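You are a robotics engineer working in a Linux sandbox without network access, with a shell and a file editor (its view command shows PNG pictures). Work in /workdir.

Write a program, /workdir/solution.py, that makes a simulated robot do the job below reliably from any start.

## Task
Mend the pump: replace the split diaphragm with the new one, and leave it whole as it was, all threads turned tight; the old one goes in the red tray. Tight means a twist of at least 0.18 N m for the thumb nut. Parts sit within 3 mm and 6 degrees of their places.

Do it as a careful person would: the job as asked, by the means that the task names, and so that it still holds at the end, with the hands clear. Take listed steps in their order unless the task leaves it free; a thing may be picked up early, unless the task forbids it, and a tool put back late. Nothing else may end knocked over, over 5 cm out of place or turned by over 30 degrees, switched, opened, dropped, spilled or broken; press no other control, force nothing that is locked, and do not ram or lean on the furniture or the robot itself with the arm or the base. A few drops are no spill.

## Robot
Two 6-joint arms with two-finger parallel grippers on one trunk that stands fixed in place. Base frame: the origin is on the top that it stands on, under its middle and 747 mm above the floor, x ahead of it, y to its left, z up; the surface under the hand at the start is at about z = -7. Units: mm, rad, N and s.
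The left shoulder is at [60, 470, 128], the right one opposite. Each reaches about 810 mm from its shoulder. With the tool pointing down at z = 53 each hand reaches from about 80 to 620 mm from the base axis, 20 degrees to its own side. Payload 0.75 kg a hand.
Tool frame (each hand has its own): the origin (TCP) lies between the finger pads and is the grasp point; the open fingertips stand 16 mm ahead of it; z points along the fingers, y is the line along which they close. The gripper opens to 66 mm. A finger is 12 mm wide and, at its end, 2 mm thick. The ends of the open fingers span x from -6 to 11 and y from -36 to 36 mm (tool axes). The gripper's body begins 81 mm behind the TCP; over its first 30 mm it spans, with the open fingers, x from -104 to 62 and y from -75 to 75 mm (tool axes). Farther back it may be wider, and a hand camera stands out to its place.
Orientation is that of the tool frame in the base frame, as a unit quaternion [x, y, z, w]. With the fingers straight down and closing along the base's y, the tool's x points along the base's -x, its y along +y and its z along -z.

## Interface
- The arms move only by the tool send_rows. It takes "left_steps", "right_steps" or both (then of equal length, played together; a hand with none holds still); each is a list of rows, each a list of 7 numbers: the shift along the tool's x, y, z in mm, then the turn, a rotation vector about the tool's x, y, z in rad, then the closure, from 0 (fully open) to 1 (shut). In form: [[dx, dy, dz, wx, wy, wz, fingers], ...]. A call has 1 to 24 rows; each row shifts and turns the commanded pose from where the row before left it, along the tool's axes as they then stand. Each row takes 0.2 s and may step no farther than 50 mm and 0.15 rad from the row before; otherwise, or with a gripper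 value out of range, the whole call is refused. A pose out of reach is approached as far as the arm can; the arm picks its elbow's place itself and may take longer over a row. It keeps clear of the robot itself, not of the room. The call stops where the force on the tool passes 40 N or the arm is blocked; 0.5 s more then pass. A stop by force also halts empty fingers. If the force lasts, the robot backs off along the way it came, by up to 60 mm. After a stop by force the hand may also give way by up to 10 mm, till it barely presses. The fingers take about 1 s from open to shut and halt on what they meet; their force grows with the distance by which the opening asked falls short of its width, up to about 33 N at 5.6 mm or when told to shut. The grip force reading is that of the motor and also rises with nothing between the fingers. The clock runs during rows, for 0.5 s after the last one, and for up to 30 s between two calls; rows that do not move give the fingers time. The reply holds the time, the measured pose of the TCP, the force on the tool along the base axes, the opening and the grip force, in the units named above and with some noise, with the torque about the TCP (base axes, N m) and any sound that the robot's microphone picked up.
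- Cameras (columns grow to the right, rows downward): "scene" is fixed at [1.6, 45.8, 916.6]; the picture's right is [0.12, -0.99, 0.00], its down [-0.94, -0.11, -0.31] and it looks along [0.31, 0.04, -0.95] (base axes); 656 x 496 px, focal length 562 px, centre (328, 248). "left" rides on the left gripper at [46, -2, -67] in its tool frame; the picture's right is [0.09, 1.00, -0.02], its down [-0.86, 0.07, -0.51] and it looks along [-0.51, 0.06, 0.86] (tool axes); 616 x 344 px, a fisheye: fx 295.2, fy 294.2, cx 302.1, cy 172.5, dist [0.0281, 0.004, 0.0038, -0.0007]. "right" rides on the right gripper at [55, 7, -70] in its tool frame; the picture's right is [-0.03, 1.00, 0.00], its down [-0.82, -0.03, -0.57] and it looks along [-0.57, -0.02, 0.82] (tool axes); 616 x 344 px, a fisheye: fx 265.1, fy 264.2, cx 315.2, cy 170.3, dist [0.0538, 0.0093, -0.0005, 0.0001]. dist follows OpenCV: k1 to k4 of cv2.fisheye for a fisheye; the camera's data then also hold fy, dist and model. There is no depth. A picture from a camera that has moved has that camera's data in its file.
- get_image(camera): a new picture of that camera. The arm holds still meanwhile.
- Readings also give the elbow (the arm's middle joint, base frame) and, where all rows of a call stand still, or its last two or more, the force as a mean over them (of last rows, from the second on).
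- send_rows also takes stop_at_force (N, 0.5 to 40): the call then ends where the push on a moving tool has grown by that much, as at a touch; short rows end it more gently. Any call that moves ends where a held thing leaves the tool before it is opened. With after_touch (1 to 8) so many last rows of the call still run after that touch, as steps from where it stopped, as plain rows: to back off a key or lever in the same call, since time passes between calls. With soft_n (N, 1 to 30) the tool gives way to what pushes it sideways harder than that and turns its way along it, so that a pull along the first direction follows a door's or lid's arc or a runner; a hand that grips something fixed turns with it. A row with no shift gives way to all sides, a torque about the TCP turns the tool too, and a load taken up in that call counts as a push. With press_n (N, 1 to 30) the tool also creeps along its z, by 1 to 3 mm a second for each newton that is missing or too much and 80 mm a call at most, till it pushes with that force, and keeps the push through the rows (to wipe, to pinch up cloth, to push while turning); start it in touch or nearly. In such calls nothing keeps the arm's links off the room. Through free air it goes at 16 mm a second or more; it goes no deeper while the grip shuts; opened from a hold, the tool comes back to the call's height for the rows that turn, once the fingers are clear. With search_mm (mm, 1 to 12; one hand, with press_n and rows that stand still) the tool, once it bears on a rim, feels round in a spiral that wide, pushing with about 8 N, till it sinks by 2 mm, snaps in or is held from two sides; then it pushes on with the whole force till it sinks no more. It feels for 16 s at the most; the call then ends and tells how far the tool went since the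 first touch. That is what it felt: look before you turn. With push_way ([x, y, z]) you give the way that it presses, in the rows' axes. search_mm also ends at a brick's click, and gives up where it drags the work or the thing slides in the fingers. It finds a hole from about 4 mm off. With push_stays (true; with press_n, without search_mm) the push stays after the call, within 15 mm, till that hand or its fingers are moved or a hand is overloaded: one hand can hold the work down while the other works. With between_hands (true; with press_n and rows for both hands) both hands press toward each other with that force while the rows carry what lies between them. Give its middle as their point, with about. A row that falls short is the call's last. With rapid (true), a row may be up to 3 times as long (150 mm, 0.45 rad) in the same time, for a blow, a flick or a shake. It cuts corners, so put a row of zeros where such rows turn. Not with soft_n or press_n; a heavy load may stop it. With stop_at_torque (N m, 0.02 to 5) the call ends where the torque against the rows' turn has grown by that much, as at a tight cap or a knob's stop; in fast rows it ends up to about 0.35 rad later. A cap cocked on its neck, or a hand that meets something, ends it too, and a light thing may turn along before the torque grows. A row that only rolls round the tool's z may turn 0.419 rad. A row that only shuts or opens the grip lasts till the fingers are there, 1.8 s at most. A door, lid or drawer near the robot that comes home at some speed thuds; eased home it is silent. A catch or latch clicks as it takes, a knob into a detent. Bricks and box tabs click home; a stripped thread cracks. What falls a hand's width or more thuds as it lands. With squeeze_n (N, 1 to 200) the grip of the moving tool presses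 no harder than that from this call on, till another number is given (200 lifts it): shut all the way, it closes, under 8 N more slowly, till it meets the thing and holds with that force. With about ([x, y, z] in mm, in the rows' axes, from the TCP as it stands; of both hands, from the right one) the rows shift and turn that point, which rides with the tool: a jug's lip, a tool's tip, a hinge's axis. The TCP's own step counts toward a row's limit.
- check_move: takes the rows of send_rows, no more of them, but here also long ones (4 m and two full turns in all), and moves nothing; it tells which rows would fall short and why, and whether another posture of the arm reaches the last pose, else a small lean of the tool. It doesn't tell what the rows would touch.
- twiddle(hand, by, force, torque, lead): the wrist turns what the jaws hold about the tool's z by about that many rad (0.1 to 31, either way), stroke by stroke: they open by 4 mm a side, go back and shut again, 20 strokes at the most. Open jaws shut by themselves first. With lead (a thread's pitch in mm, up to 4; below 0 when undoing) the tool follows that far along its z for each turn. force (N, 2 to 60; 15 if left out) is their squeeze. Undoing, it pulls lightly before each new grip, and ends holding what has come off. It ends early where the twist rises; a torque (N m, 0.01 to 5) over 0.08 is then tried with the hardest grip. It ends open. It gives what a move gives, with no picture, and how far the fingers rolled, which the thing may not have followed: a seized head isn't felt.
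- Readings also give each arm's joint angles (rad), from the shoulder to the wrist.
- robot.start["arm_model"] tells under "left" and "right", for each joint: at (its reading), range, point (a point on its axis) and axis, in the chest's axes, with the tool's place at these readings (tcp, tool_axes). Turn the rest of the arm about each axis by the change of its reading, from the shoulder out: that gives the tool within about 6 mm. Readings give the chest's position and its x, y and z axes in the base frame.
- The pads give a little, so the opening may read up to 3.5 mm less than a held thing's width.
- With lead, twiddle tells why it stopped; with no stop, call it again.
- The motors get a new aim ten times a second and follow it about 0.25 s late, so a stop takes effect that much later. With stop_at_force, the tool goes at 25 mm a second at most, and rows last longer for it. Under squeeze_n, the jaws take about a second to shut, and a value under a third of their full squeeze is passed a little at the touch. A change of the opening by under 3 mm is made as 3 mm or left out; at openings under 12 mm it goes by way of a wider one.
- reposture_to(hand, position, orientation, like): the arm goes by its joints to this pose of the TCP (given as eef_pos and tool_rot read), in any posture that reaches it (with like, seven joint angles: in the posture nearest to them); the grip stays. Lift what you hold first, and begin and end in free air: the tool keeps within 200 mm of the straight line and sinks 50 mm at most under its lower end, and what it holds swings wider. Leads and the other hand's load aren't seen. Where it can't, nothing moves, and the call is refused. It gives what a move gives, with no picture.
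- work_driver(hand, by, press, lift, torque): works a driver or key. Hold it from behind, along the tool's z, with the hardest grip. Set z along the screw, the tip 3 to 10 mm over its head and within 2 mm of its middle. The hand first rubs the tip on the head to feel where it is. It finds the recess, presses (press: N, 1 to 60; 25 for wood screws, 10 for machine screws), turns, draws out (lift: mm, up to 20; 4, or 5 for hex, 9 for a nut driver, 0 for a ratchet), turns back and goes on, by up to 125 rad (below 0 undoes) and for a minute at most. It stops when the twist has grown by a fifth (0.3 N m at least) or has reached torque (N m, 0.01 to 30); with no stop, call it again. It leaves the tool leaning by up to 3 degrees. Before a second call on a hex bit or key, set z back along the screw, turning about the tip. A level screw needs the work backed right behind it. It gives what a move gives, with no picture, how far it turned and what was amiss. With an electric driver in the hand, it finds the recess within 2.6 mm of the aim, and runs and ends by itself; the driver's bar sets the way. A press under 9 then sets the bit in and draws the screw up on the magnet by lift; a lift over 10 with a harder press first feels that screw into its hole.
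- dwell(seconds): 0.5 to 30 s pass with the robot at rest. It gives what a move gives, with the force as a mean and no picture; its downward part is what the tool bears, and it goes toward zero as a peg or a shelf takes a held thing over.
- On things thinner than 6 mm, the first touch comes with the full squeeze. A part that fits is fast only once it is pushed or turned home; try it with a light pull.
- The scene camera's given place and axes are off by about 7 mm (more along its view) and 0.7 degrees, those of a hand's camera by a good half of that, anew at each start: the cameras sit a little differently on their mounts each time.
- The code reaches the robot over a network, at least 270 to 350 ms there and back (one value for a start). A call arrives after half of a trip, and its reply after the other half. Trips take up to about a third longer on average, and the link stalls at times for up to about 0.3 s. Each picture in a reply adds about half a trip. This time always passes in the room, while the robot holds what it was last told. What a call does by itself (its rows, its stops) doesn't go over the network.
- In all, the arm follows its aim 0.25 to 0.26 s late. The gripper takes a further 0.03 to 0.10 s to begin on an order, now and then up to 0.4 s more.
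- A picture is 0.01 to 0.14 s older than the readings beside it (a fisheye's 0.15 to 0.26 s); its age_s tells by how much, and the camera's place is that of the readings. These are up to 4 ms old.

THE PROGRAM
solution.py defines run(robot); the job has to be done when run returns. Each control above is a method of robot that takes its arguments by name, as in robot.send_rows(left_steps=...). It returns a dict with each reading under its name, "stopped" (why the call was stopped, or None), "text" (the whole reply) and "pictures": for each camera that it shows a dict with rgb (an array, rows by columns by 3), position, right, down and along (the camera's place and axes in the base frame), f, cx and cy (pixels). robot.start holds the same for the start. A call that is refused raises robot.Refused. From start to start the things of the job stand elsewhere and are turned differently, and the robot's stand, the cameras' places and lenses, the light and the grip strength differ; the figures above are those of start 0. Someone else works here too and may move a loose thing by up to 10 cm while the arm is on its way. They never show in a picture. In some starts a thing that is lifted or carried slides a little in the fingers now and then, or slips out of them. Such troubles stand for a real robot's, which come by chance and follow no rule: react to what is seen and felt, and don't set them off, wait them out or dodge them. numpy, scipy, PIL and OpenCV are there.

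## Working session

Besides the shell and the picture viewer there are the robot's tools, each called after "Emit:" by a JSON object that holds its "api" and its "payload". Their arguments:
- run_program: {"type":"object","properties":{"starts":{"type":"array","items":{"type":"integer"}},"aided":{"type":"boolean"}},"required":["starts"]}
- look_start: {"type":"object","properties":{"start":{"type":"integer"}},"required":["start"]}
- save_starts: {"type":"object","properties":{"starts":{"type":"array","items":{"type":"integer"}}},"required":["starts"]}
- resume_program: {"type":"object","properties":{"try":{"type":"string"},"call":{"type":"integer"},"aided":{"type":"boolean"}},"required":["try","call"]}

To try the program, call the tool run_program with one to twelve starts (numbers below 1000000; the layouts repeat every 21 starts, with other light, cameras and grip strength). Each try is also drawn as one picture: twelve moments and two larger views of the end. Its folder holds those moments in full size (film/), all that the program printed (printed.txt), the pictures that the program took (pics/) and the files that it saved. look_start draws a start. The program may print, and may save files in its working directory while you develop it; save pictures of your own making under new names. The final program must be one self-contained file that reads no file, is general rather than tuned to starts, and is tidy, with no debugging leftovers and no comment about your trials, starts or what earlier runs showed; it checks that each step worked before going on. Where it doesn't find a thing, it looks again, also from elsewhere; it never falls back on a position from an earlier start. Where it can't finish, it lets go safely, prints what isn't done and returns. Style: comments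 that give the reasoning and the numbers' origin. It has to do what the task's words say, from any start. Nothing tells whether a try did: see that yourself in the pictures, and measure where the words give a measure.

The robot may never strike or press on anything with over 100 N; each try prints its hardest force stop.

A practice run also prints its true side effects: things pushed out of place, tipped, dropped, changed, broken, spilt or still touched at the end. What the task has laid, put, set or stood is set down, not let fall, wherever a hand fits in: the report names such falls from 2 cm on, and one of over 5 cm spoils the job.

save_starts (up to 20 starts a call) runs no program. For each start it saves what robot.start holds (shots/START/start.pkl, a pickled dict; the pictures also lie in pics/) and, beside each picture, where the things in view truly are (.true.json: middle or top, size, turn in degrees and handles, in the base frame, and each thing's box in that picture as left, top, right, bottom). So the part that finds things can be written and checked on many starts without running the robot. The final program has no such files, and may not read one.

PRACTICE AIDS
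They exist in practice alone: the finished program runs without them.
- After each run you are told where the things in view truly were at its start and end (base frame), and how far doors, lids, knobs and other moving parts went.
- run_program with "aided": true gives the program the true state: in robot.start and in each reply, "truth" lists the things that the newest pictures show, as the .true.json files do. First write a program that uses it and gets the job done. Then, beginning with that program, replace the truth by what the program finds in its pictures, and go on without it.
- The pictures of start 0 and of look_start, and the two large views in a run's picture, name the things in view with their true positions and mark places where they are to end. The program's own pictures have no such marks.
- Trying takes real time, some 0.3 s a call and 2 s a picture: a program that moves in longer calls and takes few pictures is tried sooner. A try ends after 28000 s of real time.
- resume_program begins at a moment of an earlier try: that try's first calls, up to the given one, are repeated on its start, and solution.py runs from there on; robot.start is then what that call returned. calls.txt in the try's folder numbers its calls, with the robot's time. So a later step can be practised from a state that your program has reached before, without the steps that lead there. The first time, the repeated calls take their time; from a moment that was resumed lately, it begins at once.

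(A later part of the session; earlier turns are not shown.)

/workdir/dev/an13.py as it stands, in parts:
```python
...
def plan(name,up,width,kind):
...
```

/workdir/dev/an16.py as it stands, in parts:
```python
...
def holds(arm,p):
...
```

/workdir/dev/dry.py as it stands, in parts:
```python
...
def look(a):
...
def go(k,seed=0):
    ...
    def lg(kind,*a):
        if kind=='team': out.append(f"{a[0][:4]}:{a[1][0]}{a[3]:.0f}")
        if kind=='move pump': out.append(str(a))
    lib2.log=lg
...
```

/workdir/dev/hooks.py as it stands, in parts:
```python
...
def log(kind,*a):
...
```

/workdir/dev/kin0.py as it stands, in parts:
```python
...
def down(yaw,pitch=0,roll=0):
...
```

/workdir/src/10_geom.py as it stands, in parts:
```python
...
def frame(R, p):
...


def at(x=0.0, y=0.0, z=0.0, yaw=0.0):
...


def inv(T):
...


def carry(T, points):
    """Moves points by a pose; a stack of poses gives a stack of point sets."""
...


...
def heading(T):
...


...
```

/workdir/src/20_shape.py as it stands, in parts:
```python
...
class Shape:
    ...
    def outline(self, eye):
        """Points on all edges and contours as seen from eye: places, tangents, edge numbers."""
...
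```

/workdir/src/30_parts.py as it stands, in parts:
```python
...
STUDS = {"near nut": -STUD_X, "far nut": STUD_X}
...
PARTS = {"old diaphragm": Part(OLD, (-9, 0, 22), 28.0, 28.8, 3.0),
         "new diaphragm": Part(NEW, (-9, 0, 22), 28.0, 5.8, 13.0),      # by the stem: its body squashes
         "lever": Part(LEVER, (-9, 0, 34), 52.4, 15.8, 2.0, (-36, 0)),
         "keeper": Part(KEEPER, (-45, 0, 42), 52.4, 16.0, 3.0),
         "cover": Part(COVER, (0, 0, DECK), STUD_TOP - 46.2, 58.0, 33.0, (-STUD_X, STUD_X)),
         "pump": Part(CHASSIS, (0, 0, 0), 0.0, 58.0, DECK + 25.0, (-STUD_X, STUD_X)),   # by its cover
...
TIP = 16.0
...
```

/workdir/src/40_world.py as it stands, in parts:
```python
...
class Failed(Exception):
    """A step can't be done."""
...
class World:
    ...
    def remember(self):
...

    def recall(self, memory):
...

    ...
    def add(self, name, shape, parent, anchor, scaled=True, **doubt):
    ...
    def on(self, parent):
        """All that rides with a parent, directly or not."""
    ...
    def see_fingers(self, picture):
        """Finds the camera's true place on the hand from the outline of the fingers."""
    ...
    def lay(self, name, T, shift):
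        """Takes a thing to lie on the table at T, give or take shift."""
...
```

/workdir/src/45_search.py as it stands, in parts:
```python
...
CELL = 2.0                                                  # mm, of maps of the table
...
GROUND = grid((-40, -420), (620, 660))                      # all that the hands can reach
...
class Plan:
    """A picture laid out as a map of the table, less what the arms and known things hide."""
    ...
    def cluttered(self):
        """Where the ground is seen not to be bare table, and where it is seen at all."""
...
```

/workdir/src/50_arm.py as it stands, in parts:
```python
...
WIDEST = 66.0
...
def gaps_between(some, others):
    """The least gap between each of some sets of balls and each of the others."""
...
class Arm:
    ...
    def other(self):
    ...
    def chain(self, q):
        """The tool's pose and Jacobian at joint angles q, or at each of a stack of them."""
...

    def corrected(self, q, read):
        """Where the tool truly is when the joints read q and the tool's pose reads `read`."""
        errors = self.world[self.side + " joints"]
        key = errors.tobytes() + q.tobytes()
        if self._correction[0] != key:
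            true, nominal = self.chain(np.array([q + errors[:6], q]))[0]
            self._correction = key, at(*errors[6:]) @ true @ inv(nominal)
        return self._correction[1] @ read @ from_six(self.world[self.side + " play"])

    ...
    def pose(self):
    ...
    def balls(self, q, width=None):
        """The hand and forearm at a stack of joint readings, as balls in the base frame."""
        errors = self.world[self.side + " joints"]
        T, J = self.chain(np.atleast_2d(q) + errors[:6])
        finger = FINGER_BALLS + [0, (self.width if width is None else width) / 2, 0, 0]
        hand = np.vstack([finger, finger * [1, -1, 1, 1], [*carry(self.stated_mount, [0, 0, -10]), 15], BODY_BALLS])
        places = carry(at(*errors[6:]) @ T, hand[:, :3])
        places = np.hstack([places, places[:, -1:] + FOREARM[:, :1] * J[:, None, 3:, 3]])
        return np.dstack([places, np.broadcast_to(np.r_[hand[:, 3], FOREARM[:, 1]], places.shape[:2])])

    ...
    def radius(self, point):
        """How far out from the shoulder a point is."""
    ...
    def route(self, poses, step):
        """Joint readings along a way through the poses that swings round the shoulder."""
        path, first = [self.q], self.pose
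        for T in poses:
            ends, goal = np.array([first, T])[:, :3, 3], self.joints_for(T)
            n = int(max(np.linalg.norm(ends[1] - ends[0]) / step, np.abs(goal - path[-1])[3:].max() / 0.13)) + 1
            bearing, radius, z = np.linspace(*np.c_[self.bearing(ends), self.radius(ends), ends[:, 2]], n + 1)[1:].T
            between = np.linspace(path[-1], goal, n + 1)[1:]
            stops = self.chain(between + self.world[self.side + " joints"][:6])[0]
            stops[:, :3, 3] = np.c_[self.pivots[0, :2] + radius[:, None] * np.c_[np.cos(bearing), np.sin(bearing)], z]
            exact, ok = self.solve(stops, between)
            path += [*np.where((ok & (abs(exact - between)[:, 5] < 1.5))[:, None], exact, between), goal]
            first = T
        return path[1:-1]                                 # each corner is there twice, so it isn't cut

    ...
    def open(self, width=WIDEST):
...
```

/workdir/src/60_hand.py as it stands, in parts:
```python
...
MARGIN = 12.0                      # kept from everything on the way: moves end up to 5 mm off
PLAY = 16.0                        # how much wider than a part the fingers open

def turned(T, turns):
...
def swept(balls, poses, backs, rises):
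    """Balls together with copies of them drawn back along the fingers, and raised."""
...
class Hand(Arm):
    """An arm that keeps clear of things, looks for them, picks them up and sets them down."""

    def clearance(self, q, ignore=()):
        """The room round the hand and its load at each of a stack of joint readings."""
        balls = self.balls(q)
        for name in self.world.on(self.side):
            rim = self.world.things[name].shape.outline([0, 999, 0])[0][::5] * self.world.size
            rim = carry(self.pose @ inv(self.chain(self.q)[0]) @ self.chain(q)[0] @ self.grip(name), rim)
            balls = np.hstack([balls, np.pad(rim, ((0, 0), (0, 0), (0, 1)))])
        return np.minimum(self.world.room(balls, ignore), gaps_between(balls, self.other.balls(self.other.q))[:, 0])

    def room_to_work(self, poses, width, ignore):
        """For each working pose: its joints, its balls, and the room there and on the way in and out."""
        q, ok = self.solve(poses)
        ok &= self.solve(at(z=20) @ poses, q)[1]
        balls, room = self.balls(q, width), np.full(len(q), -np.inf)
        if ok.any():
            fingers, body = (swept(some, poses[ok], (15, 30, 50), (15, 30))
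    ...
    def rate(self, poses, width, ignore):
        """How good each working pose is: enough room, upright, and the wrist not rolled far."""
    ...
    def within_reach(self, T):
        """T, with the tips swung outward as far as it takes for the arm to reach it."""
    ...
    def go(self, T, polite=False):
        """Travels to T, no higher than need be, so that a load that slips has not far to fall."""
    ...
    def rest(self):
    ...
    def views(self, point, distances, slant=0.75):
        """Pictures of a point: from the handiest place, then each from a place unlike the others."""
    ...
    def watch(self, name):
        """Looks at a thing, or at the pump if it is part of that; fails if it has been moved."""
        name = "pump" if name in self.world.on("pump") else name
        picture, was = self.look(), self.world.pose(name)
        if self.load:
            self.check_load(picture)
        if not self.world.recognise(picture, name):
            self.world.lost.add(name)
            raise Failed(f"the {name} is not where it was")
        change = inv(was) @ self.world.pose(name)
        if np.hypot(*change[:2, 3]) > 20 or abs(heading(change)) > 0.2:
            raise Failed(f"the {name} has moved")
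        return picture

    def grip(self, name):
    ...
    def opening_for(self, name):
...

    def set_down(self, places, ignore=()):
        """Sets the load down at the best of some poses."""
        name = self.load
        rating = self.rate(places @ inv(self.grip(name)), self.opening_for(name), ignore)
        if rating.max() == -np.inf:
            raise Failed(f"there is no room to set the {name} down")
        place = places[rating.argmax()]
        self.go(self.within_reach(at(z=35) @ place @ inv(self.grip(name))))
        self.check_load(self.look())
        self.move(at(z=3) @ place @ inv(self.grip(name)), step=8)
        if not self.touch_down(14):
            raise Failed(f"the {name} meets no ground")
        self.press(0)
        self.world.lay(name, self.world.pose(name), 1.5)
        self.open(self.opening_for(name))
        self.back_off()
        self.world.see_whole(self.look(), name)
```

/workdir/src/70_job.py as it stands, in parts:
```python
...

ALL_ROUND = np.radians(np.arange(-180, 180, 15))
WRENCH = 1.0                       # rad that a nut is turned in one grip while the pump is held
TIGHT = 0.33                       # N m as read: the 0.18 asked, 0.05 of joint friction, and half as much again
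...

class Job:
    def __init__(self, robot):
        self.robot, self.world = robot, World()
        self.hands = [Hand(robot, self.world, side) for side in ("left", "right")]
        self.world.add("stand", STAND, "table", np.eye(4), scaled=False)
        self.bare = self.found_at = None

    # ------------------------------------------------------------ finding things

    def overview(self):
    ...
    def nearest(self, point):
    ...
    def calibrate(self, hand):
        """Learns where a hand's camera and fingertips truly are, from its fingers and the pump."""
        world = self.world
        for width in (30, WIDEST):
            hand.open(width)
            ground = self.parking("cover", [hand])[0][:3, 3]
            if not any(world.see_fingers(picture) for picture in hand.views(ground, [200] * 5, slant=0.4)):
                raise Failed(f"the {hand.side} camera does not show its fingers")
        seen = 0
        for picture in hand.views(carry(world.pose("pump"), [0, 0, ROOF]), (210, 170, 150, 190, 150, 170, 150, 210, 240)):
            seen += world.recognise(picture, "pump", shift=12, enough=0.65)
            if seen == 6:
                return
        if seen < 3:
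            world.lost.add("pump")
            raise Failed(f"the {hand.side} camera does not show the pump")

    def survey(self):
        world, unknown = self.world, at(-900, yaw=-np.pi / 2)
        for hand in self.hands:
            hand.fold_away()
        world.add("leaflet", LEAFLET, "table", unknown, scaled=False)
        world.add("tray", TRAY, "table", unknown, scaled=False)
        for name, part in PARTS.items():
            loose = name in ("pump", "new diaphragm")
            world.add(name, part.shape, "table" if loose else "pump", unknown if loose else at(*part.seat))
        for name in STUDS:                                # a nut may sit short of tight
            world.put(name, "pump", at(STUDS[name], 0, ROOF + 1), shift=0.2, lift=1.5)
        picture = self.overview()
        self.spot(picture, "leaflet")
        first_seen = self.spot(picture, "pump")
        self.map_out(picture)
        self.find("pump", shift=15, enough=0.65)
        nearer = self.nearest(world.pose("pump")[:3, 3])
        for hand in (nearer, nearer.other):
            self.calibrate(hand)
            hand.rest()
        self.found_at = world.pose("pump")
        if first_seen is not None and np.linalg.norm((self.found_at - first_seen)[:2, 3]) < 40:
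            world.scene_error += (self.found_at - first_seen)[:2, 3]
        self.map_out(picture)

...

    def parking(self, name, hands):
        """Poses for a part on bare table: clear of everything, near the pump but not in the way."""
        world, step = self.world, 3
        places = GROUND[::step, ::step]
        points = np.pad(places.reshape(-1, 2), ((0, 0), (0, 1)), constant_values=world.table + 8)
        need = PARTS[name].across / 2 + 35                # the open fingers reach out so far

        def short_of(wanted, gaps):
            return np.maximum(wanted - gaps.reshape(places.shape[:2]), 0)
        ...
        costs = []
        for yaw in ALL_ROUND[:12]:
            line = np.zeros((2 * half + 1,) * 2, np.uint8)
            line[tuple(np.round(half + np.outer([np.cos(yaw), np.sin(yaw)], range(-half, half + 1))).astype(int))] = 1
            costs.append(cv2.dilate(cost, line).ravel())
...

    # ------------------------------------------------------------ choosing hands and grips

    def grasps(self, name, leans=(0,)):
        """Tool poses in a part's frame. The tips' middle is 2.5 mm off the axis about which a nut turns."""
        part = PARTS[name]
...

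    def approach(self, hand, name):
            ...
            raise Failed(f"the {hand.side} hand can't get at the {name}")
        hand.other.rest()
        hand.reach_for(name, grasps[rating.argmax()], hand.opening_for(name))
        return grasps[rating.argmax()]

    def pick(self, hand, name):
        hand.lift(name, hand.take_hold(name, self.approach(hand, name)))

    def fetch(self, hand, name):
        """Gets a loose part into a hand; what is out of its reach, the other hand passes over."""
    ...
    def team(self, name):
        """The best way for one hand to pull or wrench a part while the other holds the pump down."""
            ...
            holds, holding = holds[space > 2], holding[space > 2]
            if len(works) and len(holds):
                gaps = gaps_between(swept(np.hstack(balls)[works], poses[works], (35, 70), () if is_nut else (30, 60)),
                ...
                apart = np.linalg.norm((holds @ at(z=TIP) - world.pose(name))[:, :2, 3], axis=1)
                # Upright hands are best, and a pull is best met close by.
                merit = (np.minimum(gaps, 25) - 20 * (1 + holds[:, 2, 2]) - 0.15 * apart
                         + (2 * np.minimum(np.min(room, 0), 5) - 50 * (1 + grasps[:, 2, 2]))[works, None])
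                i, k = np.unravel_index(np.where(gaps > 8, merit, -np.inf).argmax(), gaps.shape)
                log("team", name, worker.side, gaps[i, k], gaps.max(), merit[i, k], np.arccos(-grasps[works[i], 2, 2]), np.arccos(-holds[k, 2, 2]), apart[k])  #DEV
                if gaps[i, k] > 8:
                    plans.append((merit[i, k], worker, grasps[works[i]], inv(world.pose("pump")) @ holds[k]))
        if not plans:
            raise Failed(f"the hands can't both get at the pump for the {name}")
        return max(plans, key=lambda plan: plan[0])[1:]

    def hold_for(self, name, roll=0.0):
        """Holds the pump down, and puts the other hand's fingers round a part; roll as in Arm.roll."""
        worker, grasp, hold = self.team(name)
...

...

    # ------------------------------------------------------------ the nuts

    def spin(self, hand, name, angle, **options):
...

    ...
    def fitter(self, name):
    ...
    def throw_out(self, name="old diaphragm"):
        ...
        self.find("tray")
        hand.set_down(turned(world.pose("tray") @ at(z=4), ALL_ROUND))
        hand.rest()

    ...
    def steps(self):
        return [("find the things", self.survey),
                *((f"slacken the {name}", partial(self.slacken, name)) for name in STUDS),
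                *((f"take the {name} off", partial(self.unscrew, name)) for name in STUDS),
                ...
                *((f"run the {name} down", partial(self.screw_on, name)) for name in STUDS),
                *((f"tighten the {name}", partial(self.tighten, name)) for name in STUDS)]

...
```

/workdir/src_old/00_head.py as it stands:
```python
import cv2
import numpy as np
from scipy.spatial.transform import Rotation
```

```bash
cd /workdir && python3 - <<'E'
s=open('src/70_job.py').read()
a=s.index('    def parking(self'); b=s.index('    # ------------------------------------------------------------ choosing hands')
s=s[:a]+'''    def free_places(self, name, need, cost, yaws):
        """Poses for a thing with `need` mm of bare table round its middle line, the cheapest first."""
        world = self.world
        own = [name] + world.on(name) if name in world.on("table") else []
        points = np.pad(SPOTS.reshape(-1, 2), ((0, 0), (0, 1)), constant_values=world.table + 8)

        def distance(names):
            return world.distance(points, names).reshape(SPOTS.shape[:2])

        def cramped(free):
            free = free[::COARSE, ::COARSE] | (distance(own) < 15)
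            return excess(need, COARSE * CELL * cv2.distanceTransform(free.astype(np.uint8), cv2.DIST_L2, 3))

        cost = (cost + 50 * excess(need, distance(set(world.on("table")) - set(own)))
                + 15 * cramped(self.bare) + 5 * cramped(~Plan(world, self.overview()).cluttered()[0])
                + 2 * excess(90, distance(["stand", "leaflet"])))          # these are tall, and the hand is wide
        # A long thing is as badly placed as the worst point along it.
        half = int(abs(PARTS[name].holes[0]) * 0.85 / COARSE / CELL)
        costs = np.zeros((len(yaws),) + cost.shape)
        for i, yaw in enumerate(yaws):
            line = np.zeros((2 * half + 1,) * 2, np.uint8)
            line[tuple(np.round(half + np.outer([np.cos(yaw), np.sin(yaw)], range(-half, half + 1))).astype(int))] = 1
            costs[i] = cv2.dilate(cost, line)
        for _ in range(30):
            i, *cell = np.unravel_index(costs.argmin(), costs.shape)
            yield at(*SPOTS[tuple(cell)], world.table, yaws[i])
            costs[i, np.linalg.norm(SPOTS - SPOTS[tuple(cell)], axis=2) < 35] = np.inf

    def parking(self, name, hands):
        """Places near the pump but out of the way, and well within reach lest someone move the part."""
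        need = PARTS[name].across / 2 + 35                # the open fingers reach out so far
        to_pump = cdist(SPOTS.reshape(-1, 2), carry(self.world.pose("pump"), np.outer([-50, 0, 50], [1, 0, 0]))[:, :2])
        to_pump = to_pump.min(1).reshape(SPOTS.shape[:2])
        cost = to_pump + 5 * excess(need + 85, to_pump)
        for out in (hand.radius(SPOTS) for hand in hands):
            cost += 10 * excess(240, out) + 2 * excess(out, 470) + 100 * excess(out, 550)
        return self.free_places(name, need, cost, [0] if PARTS[name].is_round else ALL_ROUND[:12])

'''+s[b:]
s=s.replace('self.parking("cover", [hand])[0][:3, 3]','next(self.parking("cover", [hand]))[:3, 3]')
s=s.replace('''        for width in (30, WIDEST):
            hand.open(width)
            ground = next(self.parking("cover", [hand]))[:3, 3]
            if not any(world.see_fingers(picture) for picture in hand.views(ground, [200] * 5, slant=0.4)):
                raise Failed(f"the {hand.side} camera does not show its fingers")
''','''        hand.other.rest()
        hand.open(30)
        plain = (picture for place in self.parking("cover", [hand]) for picture in hand.views(place[:3, 3], [200], 0.4))
        if not any(world.see_fingers(picture) for picture in plain):
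            raise Failed(f"the {hand.side} camera does not show its fingers")
        hand.open()
        world.see_fingers(hand.look())
''')
s=s.replace('''            if seen == 6:
                return
        if seen < 3:
            world.lost.add("pump")
            raise Failed(f"the {hand.side} camera does not show the pump")
''','''            if seen == 6:
                break
        if seen < 3:
            world.lost.add("pump")
            raise Failed(f"the {hand.side} camera does not show the pump")
        hand.calibrated = True
''')
s=s.replace('''        nearer = self.nearest(world.pose("pump")[:3, 3])
        for hand in (nearer, nearer.other):
            self.calibrate(hand)
            hand.rest()
''','''        self.calibrate(self.fitter("pump"))
''')
s=s.replace('''ALL_ROUND = np.radians(np.arange(-180, 180, 15))
''','''COARSE = 3
SPOTS = GROUND[::COARSE, ::COARSE]  # where a thing might be set down
''')
s=s.replace('''class Job:''','''def excess(a, b):
    return np.maximum(a - b, 0)


class Job:''')
a=s.index('            if len(works) and len(holds):'); b=s.index('        if not plans:')
s=s[:a]+'''            # Upright hands are best, and a pull is best met close by.
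            apart = np.linalg.norm((holds @ at(z=TIP) - world.pose(name))[:, :2, 3], axis=1)
            liking = -20 * (1 + holds[:, 2, 2]) - 0.15 * apart
            for i in works if len(holds) else ():
                few = np.argsort(-np.minimum(gaps_between(balls[len(balls) // 2][[i]], holding)[0], 50) - liking)[:50]
                gaps = gaps_between(swept(np.hstack(balls)[[i]], poses[[i]], (35, 70), () if is_nut else (30, 60)),
                                    swept(holding[few], holds[few], (50,), ()))[0]
                merit = (np.minimum(gaps, 25) + liking[few] - 999 * (gaps < 10)
                         + 2 * min(np.min(room, 0)[i], 5) - 50 * (1 + grasps[i, 2, 2]))
                if merit.max() > -500:
                    plans.append((merit.max(), worker, grasps[i], inv(world.pose("pump")) @ holds[few[merit.argmax()]]))
                    plans[-1] += (gaps[merit.argmax()],)  #DEV
'''+s[b:]
s=s.replace('''        return max(plans, key=lambda plan: plan[0])[1:]
''','''        b = max(plans, key=lambda plan: plan[0]); log("team", name, b[1].side, b[0], b[4], np.arccos(-b[2][2, 2]), np.arccos(-b[3][2, 2]), carry(b[3], [3, 0, TIP]))  #DEV
        return max(plans, key=lambda plan: plan[0])[1:4]
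''')
s=s.replace('''    # ------------------------------------------------------------ the nuts
''','''    def suits(self, place):
        """Whether both hands could do all that they do together with the pump at this place."""
        world, memory = self.world, self.world.remember()
        world.lay("pump", place, 1)
        try:
            for name in ("far nut", "near nut"):
                self.team(name)
            for name, gone in (("keeper", [*STUDS, "cover"]), ("old diaphragm", ["keeper", "lever"])):
                world.things = {other: thing for other, thing in world.things.items() if other not in gone}
                self.team(name)
            return True
        except Failed:
            return False
        finally:
            world.recall(memory)

    def carry_pump(self, places):
        hand = min(self.hands, key=lambda hand: max(hand.radius(T[:3, 3]) for T in (self.world.pose("pump"), places[0])))
        log("move pump", places[0][:2, 3], np.degrees(heading(places[0])))  #DEV
        self.pick(hand, "pump")
        hand.set_down(places)

    def make_room(self):
        """Carries the pump to where both hands can get at it, unless they can where it stands."""
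        if not self.suits(self.world.pose("pump")):
            between_arms = np.linalg.norm(SPOTS - (220, 50), axis=2)
            places = self.free_places("pump", 45, between_arms, np.radians([-60, -75, -45, -20, -90]))
            place = next(filter(self.suits, places), None)
            if place is None:
                raise Failed("there is no place where both hands can get at the pump")
            self.carry_pump([place])
        for hand in self.hands:
            if not hand.calibrated:
                self.calibrate(hand)

    def put_back(self):
        """Returns the pump to where it was found, if it is off by half of what the task allows."""
        change = inv(self.found_at) @ self.world.pose("pump")
        if np.hypot(*change[:2, 3]) > 25 or abs(heading(change)) > np.radians(15):
            shifts = [(0, 0)] + [(20 * np.cos(way), 20 * np.sin(way)) for way in ALL_ROUND[::3]]
            self.carry_pump([at(*self.found_at[:2, 3] + shift, self.world.table, heading(self.found_at)) for shift in shifts])

    # ------------------------------------------------------------ the nuts
''')
s=s.replace('''                *((f"slacken''','''                ("get both hands to the pump", self.make_room),
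                *((f"slacken''').replace('''partial(self.tighten, name)) for name in STUDS)]''','''partial(self.tighten, name)) for name in STUDS),
                ("put the pump back", self.put_back)]''')
s=s.replace('hand.set_down(turned(world.pose("tray") @ at(z=4), ALL_ROUND))','hand.set_down([world.pose("tray") @ at(x, y, 4) for x in (0, -18, 18) for y in (0, -10, 10)])')
open('src/70_job.py','w').write(s)

s=open('src/60_hand.py').read()
s=s.replace('''PLAY = 16.0 ''','''ALL_ROUND = np.radians(np.arange(-180, 180, 15))
PLAY = 16.0 ''')
s=s.replace('''sets them down."""

''','''sets them down."""

    calibrated = False

    def rim(self):
        """Points all over the load, in the tool frame."""
        return np.vstack([carry(self.grip(name), self.world.things[name].shape.outline([0, 999, 0])[0][::7] * self.world.size)
                          for name in self.world.on(self.side)])

''',1)
s=s.replace('''        for name in self.world.on(self.side):
            rim = self.world.things[name].shape.outline([0, 999, 0])[0][::5] * self.world.size
            rim = carry(self.pose @ inv(self.chain(self.q)[0]) @ self.chain(q)[0] @ self.grip(name), rim)
''','''        if self.load:
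            rim = carry(self.pose @ inv(self.chain(self.q)[0]) @ self.chain(q)[0], self.rim())
''')
s=s.replace('''carry(self.pose @ inv(self.chain(self.q)[0]) @ self.chain(q)[0], self.rim())''','''carry(self.true_chain(q)[0], self.rim())''')
a=s.index('    def set_down('); b=s.index('        self.go(self.within_reach(at(z=35)')
s=s[:a]+'''    def set_down(self, places):
        """Sets the load down at the first of some places that has room for it and for the hand."""
        name = self.load
        for spot in places:
            ways = turned(spot, [0] if name == "pump" else ALL_ROUND if PARTS[name].is_round else [0, np.pi])
            poses = ways @ inv(self.grip(name))
            rating = self.rate(poses, self.opening_for(name), ())
            gap = self.world.distance(carry(at(z=6) @ poses[0], self.rim()), self.world.on("table")).min()
            if rating.max() > -np.inf and gap > 4:
                place = ways[rating.argmax()]
                break
        else:
            raise Failed(f"there is no room to set the {name} down")
'''+s[b:]
open('src/60_hand.py','w').write(s)

s=open('src/50_arm.py').read()
s=s.replace('''    def corrected(self, q, read):''','''    def true_chain(self, q):
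        errors = self.world[self.side + " joints"]
        T, J = self.chain(q + errors[:6])
        return at(*errors[6:]) @ T, J

    def corrected(self, q, read):''')
s=s.replace('''        errors = self.world[self.side + " joints"]
        key = errors.tobytes() + q.tobytes()
        if self._correction[0] != key:
            true, nominal = self.chain(np.array([q + errors[:6], q]))[0]
            self._correction = key, at(*errors[6:]) @ true @ inv(nominal)
''','''        key = self.world[self.side + " joints"].tobytes() + q.tobytes()
        if self._correction[0] != key:
            self._correction = key, self.true_chain(q)[0] @ inv(self.chain(q)[0])
''')
s=s.replace('''        errors = self.world[self.side + " joints"]
        T, J = self.chain(np.atleast_2d(q) + errors[:6])
''','''        T, J = self.true_chain(np.atleast_2d(q))
''').replace("places = carry(at(*errors[6:]) @ T, hand[:, :3])","places = carry(T, hand[:, :3])")
s=s.replace('self.chain(between + self.world[self.side + " joints"][:6])[0]','self.true_chain(between)[0]')
open('src/50_arm.py','w').write(s)
E
cat > dev/dryall.sh <<'E'
cd /workdir/dev; export OMP_NUM_THREADS=1 OPENBLAS_NUM_THREADS=1; (timeout 570 python3 dry.py "list($1)[::2]" $2 > /tmp/d0 2>&1 & timeout 570 python3 dry.py "list($1)[1::2]" $2 > /tmp/d1 2>&1; wait); cat /tmp/d0 /tmp/d1
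E
python3 - <<'E'
s=open('/workdir/dev/dry.py').read()
s=s.replace("if kind=='team': out.append(f\"{a[0][:4]}:","if kind=='team' and i>1: out.append(f\"{a[0][:1]}:").replace("out.append(str(a))","out.append(f'MOVE{a[0].round()}{a[1]:.0f}')")
open('/workdir/dev/dry.py','w').write(s)
E
bash dev/dryall.sh "range(20)"
```

```text
0 [220.  36.] -74 n:l24 f:r26 k:l29 o:l37 n:l24 f:r26 628 145 32s
2 [228.  40.] -82 MOVE[212.  48.]-75 n:l14 FAIL slacken the near nut: the right hand finds no clear way go<go<rest<end_hold<slacken 105 26 22s
4 [330.  84.] -82 n:l26 f:r27 k:l22 o:l23 FAIL fit the new diaphragm: the right hand can't get at the new diaphragm approach<pick<fetch<bring<snap_on 349 86 29s
6 [358.  64.] -82 n:l25 f:r26 k:l28 o:l15 n:l25 f:r26 615 145 31s
8 [336. 318.] -94 MOVE[242. 120.]-20 n:l22 f:l31 k:l25 o:l19 n:l22 f:l31 MOVE[336. 318.]-94 645 155 29s
10 [232. 118.] -98 n:l31 f:r16 k:l26 o:l26 n:l25 f:r19 650 150 29s
12 [280.  48.] -10 FAIL get both hands to the pump: there is no place where both hands can get at the pump make_room 31 9 25s
14 [242. 170.] -14 n:l31 f:l26 k:l29 o:l19 n:l31 f:l26 614 145 26s
16 [280.  50.] -94 n:l21 f:r29 k:l28 o:l14 FAIL put the old diaphragm in the tray: there is no room to set the old diaphragm down set_down<throw_out 346 80 29s
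18 [250.  54.] -74 n:l30 f:r26 k:l26 o:r19 n:l30 f:r26 606 140 32s
1 [202. 202.] -54 MOVE[212.  84.]-20 n:l25 f:r25 k:r25 o:l18 n:l25 f:r31 MOVE[202. 202.]-54 660 155 32s
3 [272.  74.] -166 n:l28 f:l24 k:l25 o:l31 n:l27 f:l24 653 145 33s
5 [338.  94.] -86 n:l30 f:r24 k:l26 o:l31 n:l30 f:r31 595 145 31s
7 [278.  62.] -102 n:l26 f:r13 k:l24 o:l34 FAIL fit the new diaphragm: the right hand can't get at the new diaphragm approach<pick<fetch<bring<snap_on 354 82 30s
9 [158.  74.] -78 n:l25 f:r26 k:l25 o:l21 n:l25 f:r26 635 145 32s
11 [372.  86.] -66 MOVE[218.  48.]-45 n:l25 f:r27 k:l23 o:l18 FAIL fit the new diaphragm: the right hand can't get at the new diaphragm approach<pick<fetch<bring<snap_on 354 87 31s
13 [222. 114.] -74 n:l26 f:r28 k:l29 o:l16 n:l25 f:r28 614 145 29s
15 [342.  74.] -154 MOVE[218.  48.]-45 n:l25 f:r27 k:l27 o:l29 FAIL put the old diaphragm in the tray: there is no room to set the old diaphragm down set_down<throw_out 371 85 32s
17 [220.  56.] -74 n:l32 f:r25 k:l26 o:l17 FAIL put the old diaphragm in the tray: there is no room to set the old diaphragm down set_down<throw_out 351 80 30s
19 [218. 122.] -82 n:l28 f:r27 k:l28 o:l18 n:l28 f:r27 603 145 29s
```

```bash
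cd /workdir && ls && ls src dev && wc -l src/* && cat src/00_head.py src/10_geom.py src/20_shape.py
```

```text
dev
pics
runs
shots
solution.py
src
src_old
start0
view
dev:
an1.py
an10.py
an11.py
an12.py
an13.py
an14.py
an15.py
an16.py
an17.py
an18.py
an19.py
an2.py
an20.py
an21.py
an22.py
an3.py
an4.py
an5.py
an6.py
an7.py
an8.py
an9.py
build.py
cam0.py
dry.py
dryall.sh
e1.py
e2.py
e3.py
fake.py
hooks.py
kin.pkl
kin0.py
lay.py
lib.py
lib2.py
mont.py
plot.py
s.sh

src:
00_head.py
10_geom.py
20_shape.py
30_parts.py
40_world.py
45_search.py
50_arm.py
60_hand.py
70_job.py
    8 src/00_head.py
  106 src/10_geom.py
  221 src/20_shape.py
   76 src/30_parts.py
  272 src/40_world.py
   83 src/45_search.py
  328 src/50_arm.py
  241 src/60_hand.py
  576 src/70_job.py
 1911 total
from functools import partial
from typing import NamedTuple

import cv2
import numpy as np
from scipy.spatial.distance import cdist
from scipy.spatial.transform import Rotation

# ---------------------------------------------------------------- poses and cameras

def rot(v):
    return cv2.Rodrigues(np.asarray(v, float))[0]


def rotvec(R):
    return Rotation.from_matrix(R).as_rotvec()


def frame(R, p):
    T = np.eye(4)
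    T[:3, :3], T[:3, 3] = R, p
    return T


def at(x=0.0, y=0.0, z=0.0, yaw=0.0):
    return frame(rot([0, 0, yaw]), [x, y, z])


def inv(T):
    return frame(T[:3, :3].T, -T[:3, :3].T @ T[:3, 3])


def carry(T, points):
    """Moves points by a pose; a stack of poses gives a stack of point sets."""
    return np.asarray(points, float) @ T[..., :3, :3].swapaxes(-1, -2) + (T[:3, 3] if T.ndim == 2 else T[:, None, :3, 3])


def from_six(v):
    return frame(rot(v[3:6]), v[:3])


def to_six(T):
    return np.r_[T[:3, 3], rotvec(T[:3, :3])]


def heading(T):
    return np.arctan2(T[1, 0], T[0, 0])


def wrap(angle, period=2 * np.pi):
    return (angle + period / 2) % period - period / 2


def unit(v):
    return v / (np.linalg.norm(v, axis=-1, keepdims=True) + 1e-12)


def sample(image, uv):
    """Bilinear lookup at an (n, m, 2) array of pixel places."""
    return cv2.remap(image, np.asarray(uv, np.float32), None, cv2.INTER_LINEAR,
                     borderMode=cv2.BORDER_REPLICATE)


class Picture:
    """One picture with its lens and the camera pose that the robot reports."""

    def __init__(self, reply, name):
        data, self.name = reply["pictures"][name], name
        self.rgb = np.asarray(data["rgb"], np.float32)
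        axes = np.array([data["right"], data["down"], data["along"]], float).T
        self.read = frame(Rotation.from_matrix(axes).as_matrix(), data["position"])
        self.focal = np.array([data["f"], data.get("fy", data["f"])])
        self.centre = np.array([data["cx"], data["cy"]]) - 0.5   # pixel middles are at .5
        self.dist = np.array(data["dist"]) if data.get("model") == "fisheye" else None
        self.size = np.array(self.rgb.shape[1::-1])
        self._slopes = {}

    def _stretch(self, angle):
        a, k = angle * angle, self.dist
        return 1 + a * (k[0] + a * (k[1] + a * (k[2] + a * k[3])))

    def project(self, X):
        if self.dist is None:
            return X[..., :2] / np.maximum(X[..., 2:], 1.0) * self.focal + self.centre
        r = np.hypot(X[..., 0], X[..., 1]) + 1e-9
        angle = np.minimum(np.arctan2(r, X[..., 2]), 1.6)
        return X[..., :2] * (angle * self._stretch(angle) / r)[..., None] * self.focal + self.centre

    def rays(self, uv):
        m = (np.asarray(uv, float) - self.centre) / self.focal
        r = np.linalg.norm(m, axis=-1, keepdims=True) + 1e-9
        angle = np.arctan(r)
        if self.dist is not None:
            for _ in range(10):
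                angle = r / self._stretch(angle)
        return np.concatenate([m / r * np.sin(angle), np.cos(angle)], -1)

    def inside(self, uv, margin=4):
        ok = np.all((uv > margin) & (uv < self.size - 1 - margin), axis=-1)
        if self.dist is not None:                                # a fisheye's corners are black
            ok &= np.linalg.norm(uv - self.centre, axis=-1) < 300
        return ok

    def slopes(self, blur):
        """Colour gradients along the columns and rows, and the local mean colour."""
        if blur not in self._slopes:
            soft = cv2.GaussianBlur(self.rgb, (0, 0), blur)
            gain = 2.5 * np.hypot(blur, 1.0) / 8    # makes a step's peak slope equal its height
            self._slopes[blur] = (cv2.Sobel(soft, -1, 1, 0, scale=gain),
                                  cv2.Sobel(soft, -1, 0, 1, scale=gain),
                                  cv2.GaussianBlur(soft, (0, 0), blur + 1.0) + DARK)
        return self._slopes[blur]


# ---------------------------------------------------------------- shapes and their edges

DARK = 18.0       # added to grey levels before ratios are taken, so that grain in black stays small
# Rough colours as the cameras show them; only the direction of a contrast is used.
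PAINT = {"table": (165, 160, 148), "cover": (62, 60, 58), "vent": (105, 103, 100),
         "wood": (150, 105, 62), "brass": (170, 128, 42), "hole": (35, 32, 28),
         "cream": (150, 143, 125), "white": (195, 192, 178), "worn": (108, 104, 98), "blue": (48, 85, 125), "red": (150, 45, 42),
         "rubber": (32, 31, 31), "steel": (135, 135, 135), "copper": (150, 80, 42),
         "iron": (72, 70, 70), "black": (12, 12, 12)}
COLOURS = np.array(list(PAINT.values()), float)
# Brightness and two colour differences; the latter count more as shadows leave them alone.
OPPONENT = np.array([[1 / 3, 1 / 3, 1 / 3], [1.2, -1.2, 0], [0.6, 0.6, -1.2]], np.float32)


def box(x0, x1, y0, y1, z0, z1, paint, edges=True):
    return [0, (x0 + x1) / 2, (y0 + y1) / 2, (x1 - x0) / 2, (y1 - y0) / 2, z0, z1,
            list(PAINT).index(paint), edges]


def disc(x, y, radius, z0, z1, paint, edges=True):
    return [1, x, y, radius, radius, z0, z1, list(PAINT).index(paint), edges]


class Shape:
    """A rigid part made of upright boxes and cylinders."""

    def __init__(self, solids, step=2.0):
        self.solids, self.step = np.array(solids, float), step

    def outline(self, eye):
        """Points on all edges and contours as seen from eye: places, tangents, edge numbers."""
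        runs = []

        def line(a, b):
            a, b = np.array(a), np.array(b)
            length = np.linalg.norm(b - a)
            if length > 2:
                n = int(np.clip(length / self.step, 2, 24))
                t = (np.arange(n)[:, None] + 0.7) / (n + 0.4)
                runs.append((a + t * (b - a), np.tile((b - a) / length, (n, 1))))

        for is_round, x, y, hx, hy, z0, z1, _, edges in self.solids:
            if not edges:
                continue
            levels = (z1, z0) if z1 - z0 > 0.5 else (z1,)
            if is_round:
                a = np.linspace(0, 2 * np.pi, 4 * int(np.clip(2 * hx / self.step, 3, 12)), False)
                ring = np.c_[np.cos(a), np.sin(a), 0 * a]
                for z in levels:
                    for arc in np.split(ring, 4):
                        runs.append(([x, y, z] + hx * arc, arc[:, [1, 0, 2]] * [-1, 1, 0]))
                way = np.arctan2(eye[1] - y, eye[0] - x)
                half = np.arccos(min(1.0, hx / np.hypot(eye[0] - x, eye[1] - y)))
                corners = [(x + hx * np.cos(b), y + hx * np.sin(b))
                           for b in (way - half, way + half) if half > 0.3]
            else:
                corners = [(x - hx, y - hy), (x + hx, y - hy), (x + hx, y + hy), (x - hx, y + hy)]
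                for z in levels:
                    for i in range(4):
                        line((*corners[i - 1], z), (*corners[i], z))
            for corner in corners:
                line((*corner, z0), (*corner, z1))
        number = np.concatenate([np.full(len(p), i) for i, (p, _) in enumerate(runs)])
        return np.vstack([p for p, _ in runs]), np.vstack([t for _, t in runs]), number

    def distance(self, points):
        """How far each point is from the shape; below zero inside it."""
        is_round, x, y, hx, hy, z0, z1, _, _ = self.solids.T
        dx, dy = abs(points[:, :1] - x), abs(points[:, 1:2] - y)
        out = np.stack([np.where(is_round, np.hypot(dx, dy), dx) - hx, np.where(is_round, -np.inf, dy - hy),
                        np.maximum(z0 - points[:, 2:], points[:, 2:] - z1)])
        return (np.linalg.norm(np.maximum(out, 0), axis=0) + np.minimum(out.max(0), 0)).min(1)

    def cast(self, eye, rays, shrink=0.0):
        """First hit of each ray: how far (in ray lengths), its paint, and the face (0 is level)."""
        is_round, x, y, hx, hy, z0, z1, paint, _ = self.solids.T
        hx, hy = hx - shrink, hy - shrink
        dx, dy, dz = (np.where(abs(rays) < 1e-9, 1e-9, rays).T)[:, :, None]
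        ox, oy = eye[0] - x, eye[1] - y

        def slab(low, high, d):
            return np.minimum(low / d, high / d), np.maximum(low / d, high / d)

        x_in, x_out = slab(-hx - ox, hx - ox, dx)
        y_in, y_out = slab(-hy - oy, hy - oy, dy)
        z_in, z_out = slab(z0 + shrink - eye[2], z1 - shrink - eye[2], dz)
        a, b = dx * dx + dy * dy, dx * ox + dy * oy
        square = b * b - a * (ox * ox + oy * oy - hx * hx)
        root = np.sqrt(np.maximum(square, 0))
        side_in = np.where(is_round, np.where(square > 0, (-b - root) / a, np.inf),
                           np.maximum(x_in, y_in))
        side_out = np.where(is_round, (-b + root) / a, np.minimum(x_out, y_out))
        t = np.maximum(side_in, z_in)
        t[(t > np.minimum(side_out, z_out)) | (t < 0)] = np.inf
        face = np.where(z_in >= side_in, 0, np.where(is_round, 3 + np.arange(len(x)), 1 + (x_in > y_in)))
        first = (np.arange(len(rays)), t.argmin(1))
        return t[first], paint[first[1]].astype(int), face[first]


def trace(scene, rays, shrink=0.0):
    """Casts camera rays at (shape, pose in the camera's frame, size) triples."""
    far, paint, face = np.full(len(rays), np.inf), np.zeros(len(rays), int), np.zeros(len(rays), int)
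    for shape, T, size in scene:
        t, p, f = shape.cast(inv(T)[:3, 3] / size, rays @ T[:3, :3] / size, shrink)
        nearer = t < far
        far[nearer], paint[nearer], face[nearer] = t[nearer], p[nearer], f[nearer]
    return far, paint, face


def visible_edges(picture, scene, index, hidden):
    """The edge points of one thing of the scene that should show, with their expected contrast."""
    shape, T, size = scene[index]
    points, tangents, number = shape.outline(inv(T)[:3, 3] / size)
    X = carry(T, points * size)
    uv = picture.project(X)
    keep = picture.inside(uv) & ~hidden(uv, X)
    keep[keep] = trace(scene, X[keep], 0.02)[0] > 0.9995
    points, number, X, uv = points[keep], number[keep], X[keep], uv[keep]
    along = picture.project(X + 0.1 * tangents[keep] @ T[:3, :3].T) - uv
    normal = unit(along[:, ::-1] * [1, -1])
    (far_a, paint_a, face_a), (far_b, paint_b, face_b) = (
        trace(scene, picture.rays(uv + side * normal)) for side in (-1.3, 1.3))

    def shade(paint, face):                       # the light comes from above
        return np.log(COLOURS[paint] * np.where(face, 0.75, 1.0)[:, None] + DARK) @ OPPONENT.T

    contrast = shade(paint_b, face_b) - shade(paint_a, face_a)
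    known = np.linalg.norm(contrast, axis=1) > 0.36
    # An edge that runs toward the camera is too short to measure.
    keep = (((paint_a != paint_b) | (face_a != face_b))
            & (np.linalg.norm(along, axis=1) * np.linalg.norm(X, axis=1) > 0.025 * picture.focal[0]))
    edges = {"point": points, "uv": uv, "normal": normal, "contrast": unit(contrast), "known": known,
             "number": number + 1000 * index, "thing": np.full(len(uv), index)}
    return {key: value[keep] for key, value in edges.items()}


def edge_strength(picture, edges, uv, blur):
    """How much the places uv (edge points by tries) look like their edges, and the raw slope."""
    du, dv, mean = picture.slopes(blur)
    normal = edges["normal"].astype(np.float32)
    slope = sample(du, uv) * normal[:, None, :1] + sample(dv, uv) * normal[:, None, 1:]
    step = (slope / sample(mean, uv)) @ OPPONENT.T
    whole = np.sqrt(np.einsum("ijk,ijk->ij", step, step)) + 1e-6
    agree = np.maximum(np.einsum("ijk,ik->ij", step, edges["contrast"].astype(np.float32)), 0)
    return np.where(edges["known"][:, None], agree * agree / whole, 0.6 * whole), slope


def find_edges(picture, edges, uv, reach, blur):
    """The likeliest edge within reach pixels across each point: offset, weight, and way to bright."""
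    offsets = np.arange(-reach - 1, reach + 2, dtype=np.float32)
    strength, slope = edge_strength(
        picture, edges, uv[:, None] + offsets[None, :, None] * edges["normal"][:, None], blur)
    steep = np.linalg.norm(slope, axis=2)
    peak = (steep[:, 1:-1] >= steep[:, :-2]) & (steep[:, 1:-1] > steep[:, 2:])
    sure = peak * strength[:, 1:-1] ** 2 / (strength[:, 1:-1] ** 2 + 0.13 ** 2)
    rows = np.arange(len(uv))
    best = (sure * np.exp(-(offsets[1:-1] / reach) ** 2)).argmax(1)
    before, top, after = steep[rows, best], steep[rows, best + 1], steep[rows, best + 2]
    fraction = np.clip(0.5 * (after - before) / np.maximum(2 * top - before - after, 1e-6), -0.5, 0.5)
    weight = sure[rows, best] * (sure[rows, best] > 0.15) * picture.inside(uv)
    return offsets[best + 1] + fraction, weight, np.tanh(slope[rows, best + 1].mean(1) / 60)


def align(picture, edges, flow, start=None):
    """Fits edge points to a picture.

    flow (points by 2 by unknowns) tells how the points move in the picture per standard deviation
    of each unknown. Returns the unknowns, their information matrix, and each point's misfit and
    support (0 to 1).
    """
    count, unknowns = len(flow), flow.shape[2]
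    across = np.einsum("ij,ijk->ik", edges["normal"], flow)
    spread = np.sqrt((flow ** 2).sum((1, 2)).mean() / 2)          # pixels of doubt
    # Errors along one edge go together, so a long edge counts like a few points only.
    _, which, members = np.unique(edges["number"], return_inverse=True, return_counts=True)
    trust = np.where(edges["known"], 1.0, 0.4) / (0.5 ** 2 + members[which] * 0.3 ** 2)

    def refine(u, reaches):
        for reach in reaches:
            offset, weight, bright = find_edges(picture, edges, edges["uv"] + flow @ u, reach,
                                                0.8 if reach < 6 else 1.6)
            # One more unknown: bright areas bleed over dark ones by a fraction of a pixel.
            A, target = np.c_[across, 0.3 * bright], across @ u + offset
            misfit = offset
            for _ in range(3):
                support = weight / (1 + (misfit / (0.45 * reach)) ** 2) ** 2
                w = support * trust * min(1.0, (3 / reach) ** 2)
                information = A.T @ (A * w[:, None]) + np.eye(unknowns + 1)
                solution = np.linalg.solve(information, A.T @ (w * target))
                misfit = target - A @ solution
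            u = solution[:-1]
        merit = 2 * (support * trust).sum() - 0.5 * u @ u
        return merit, u, np.linalg.inv(information)[:-1, :-1], misfit, support

    if start is not None:
        return refine(start, (3, 2, 2))[1:]
    guesses = [np.zeros(unknowns)]
    if spread > 1.5:
        # Too unsure to go to the nearest edge: try poses drawn from the doubt, coarse to fine.
        rng = np.random.default_rng(0)
        some = rng.choice(count, min(count, 220), False, trust / trust.sum())
        few = {key: value[some] for key, value in edges.items()}
        tries, width = 1.2 * rng.standard_normal((2500, unknowns)), 0.4
        for blur in (3.2, 1.6, 1.6) if spread > 7 else (1.6, 1.6):
            uv = few["uv"][:, None] + (flow[some] @ tries.T).transpose(0, 2, 1)
            strength = edge_strength(picture, few, uv, blur)[0]
            score = (strength / (strength + 0.3)).mean(0) - 0.0005 * (tries ** 2).sum(1)
            kept = []
            for i in np.argsort(-score)[:200]:
                if all(np.abs(uv[:, i] - uv[:, k]).mean() > 0.7 * blur for k in kept):
                    kept.append(i)
                if len(kept) == 12:
                    break
            best = tries[kept]
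            jitter = width * rng.standard_normal((len(best), 90, unknowns)) * rng.random((1, 90, 1))
            tries, width = np.vstack([best, (best[:, None] + jitter).reshape(-1, unknowns)]), width * 0.6
        guesses += list(best[:5])
    fits = [refine(u, (5, 3, 2) if spread > 1.0 else (3, 2)) for u in guesses]
    return refine(max(fits, key=lambda fit: fit[0])[1], (3, 2, 2))[1:]
```

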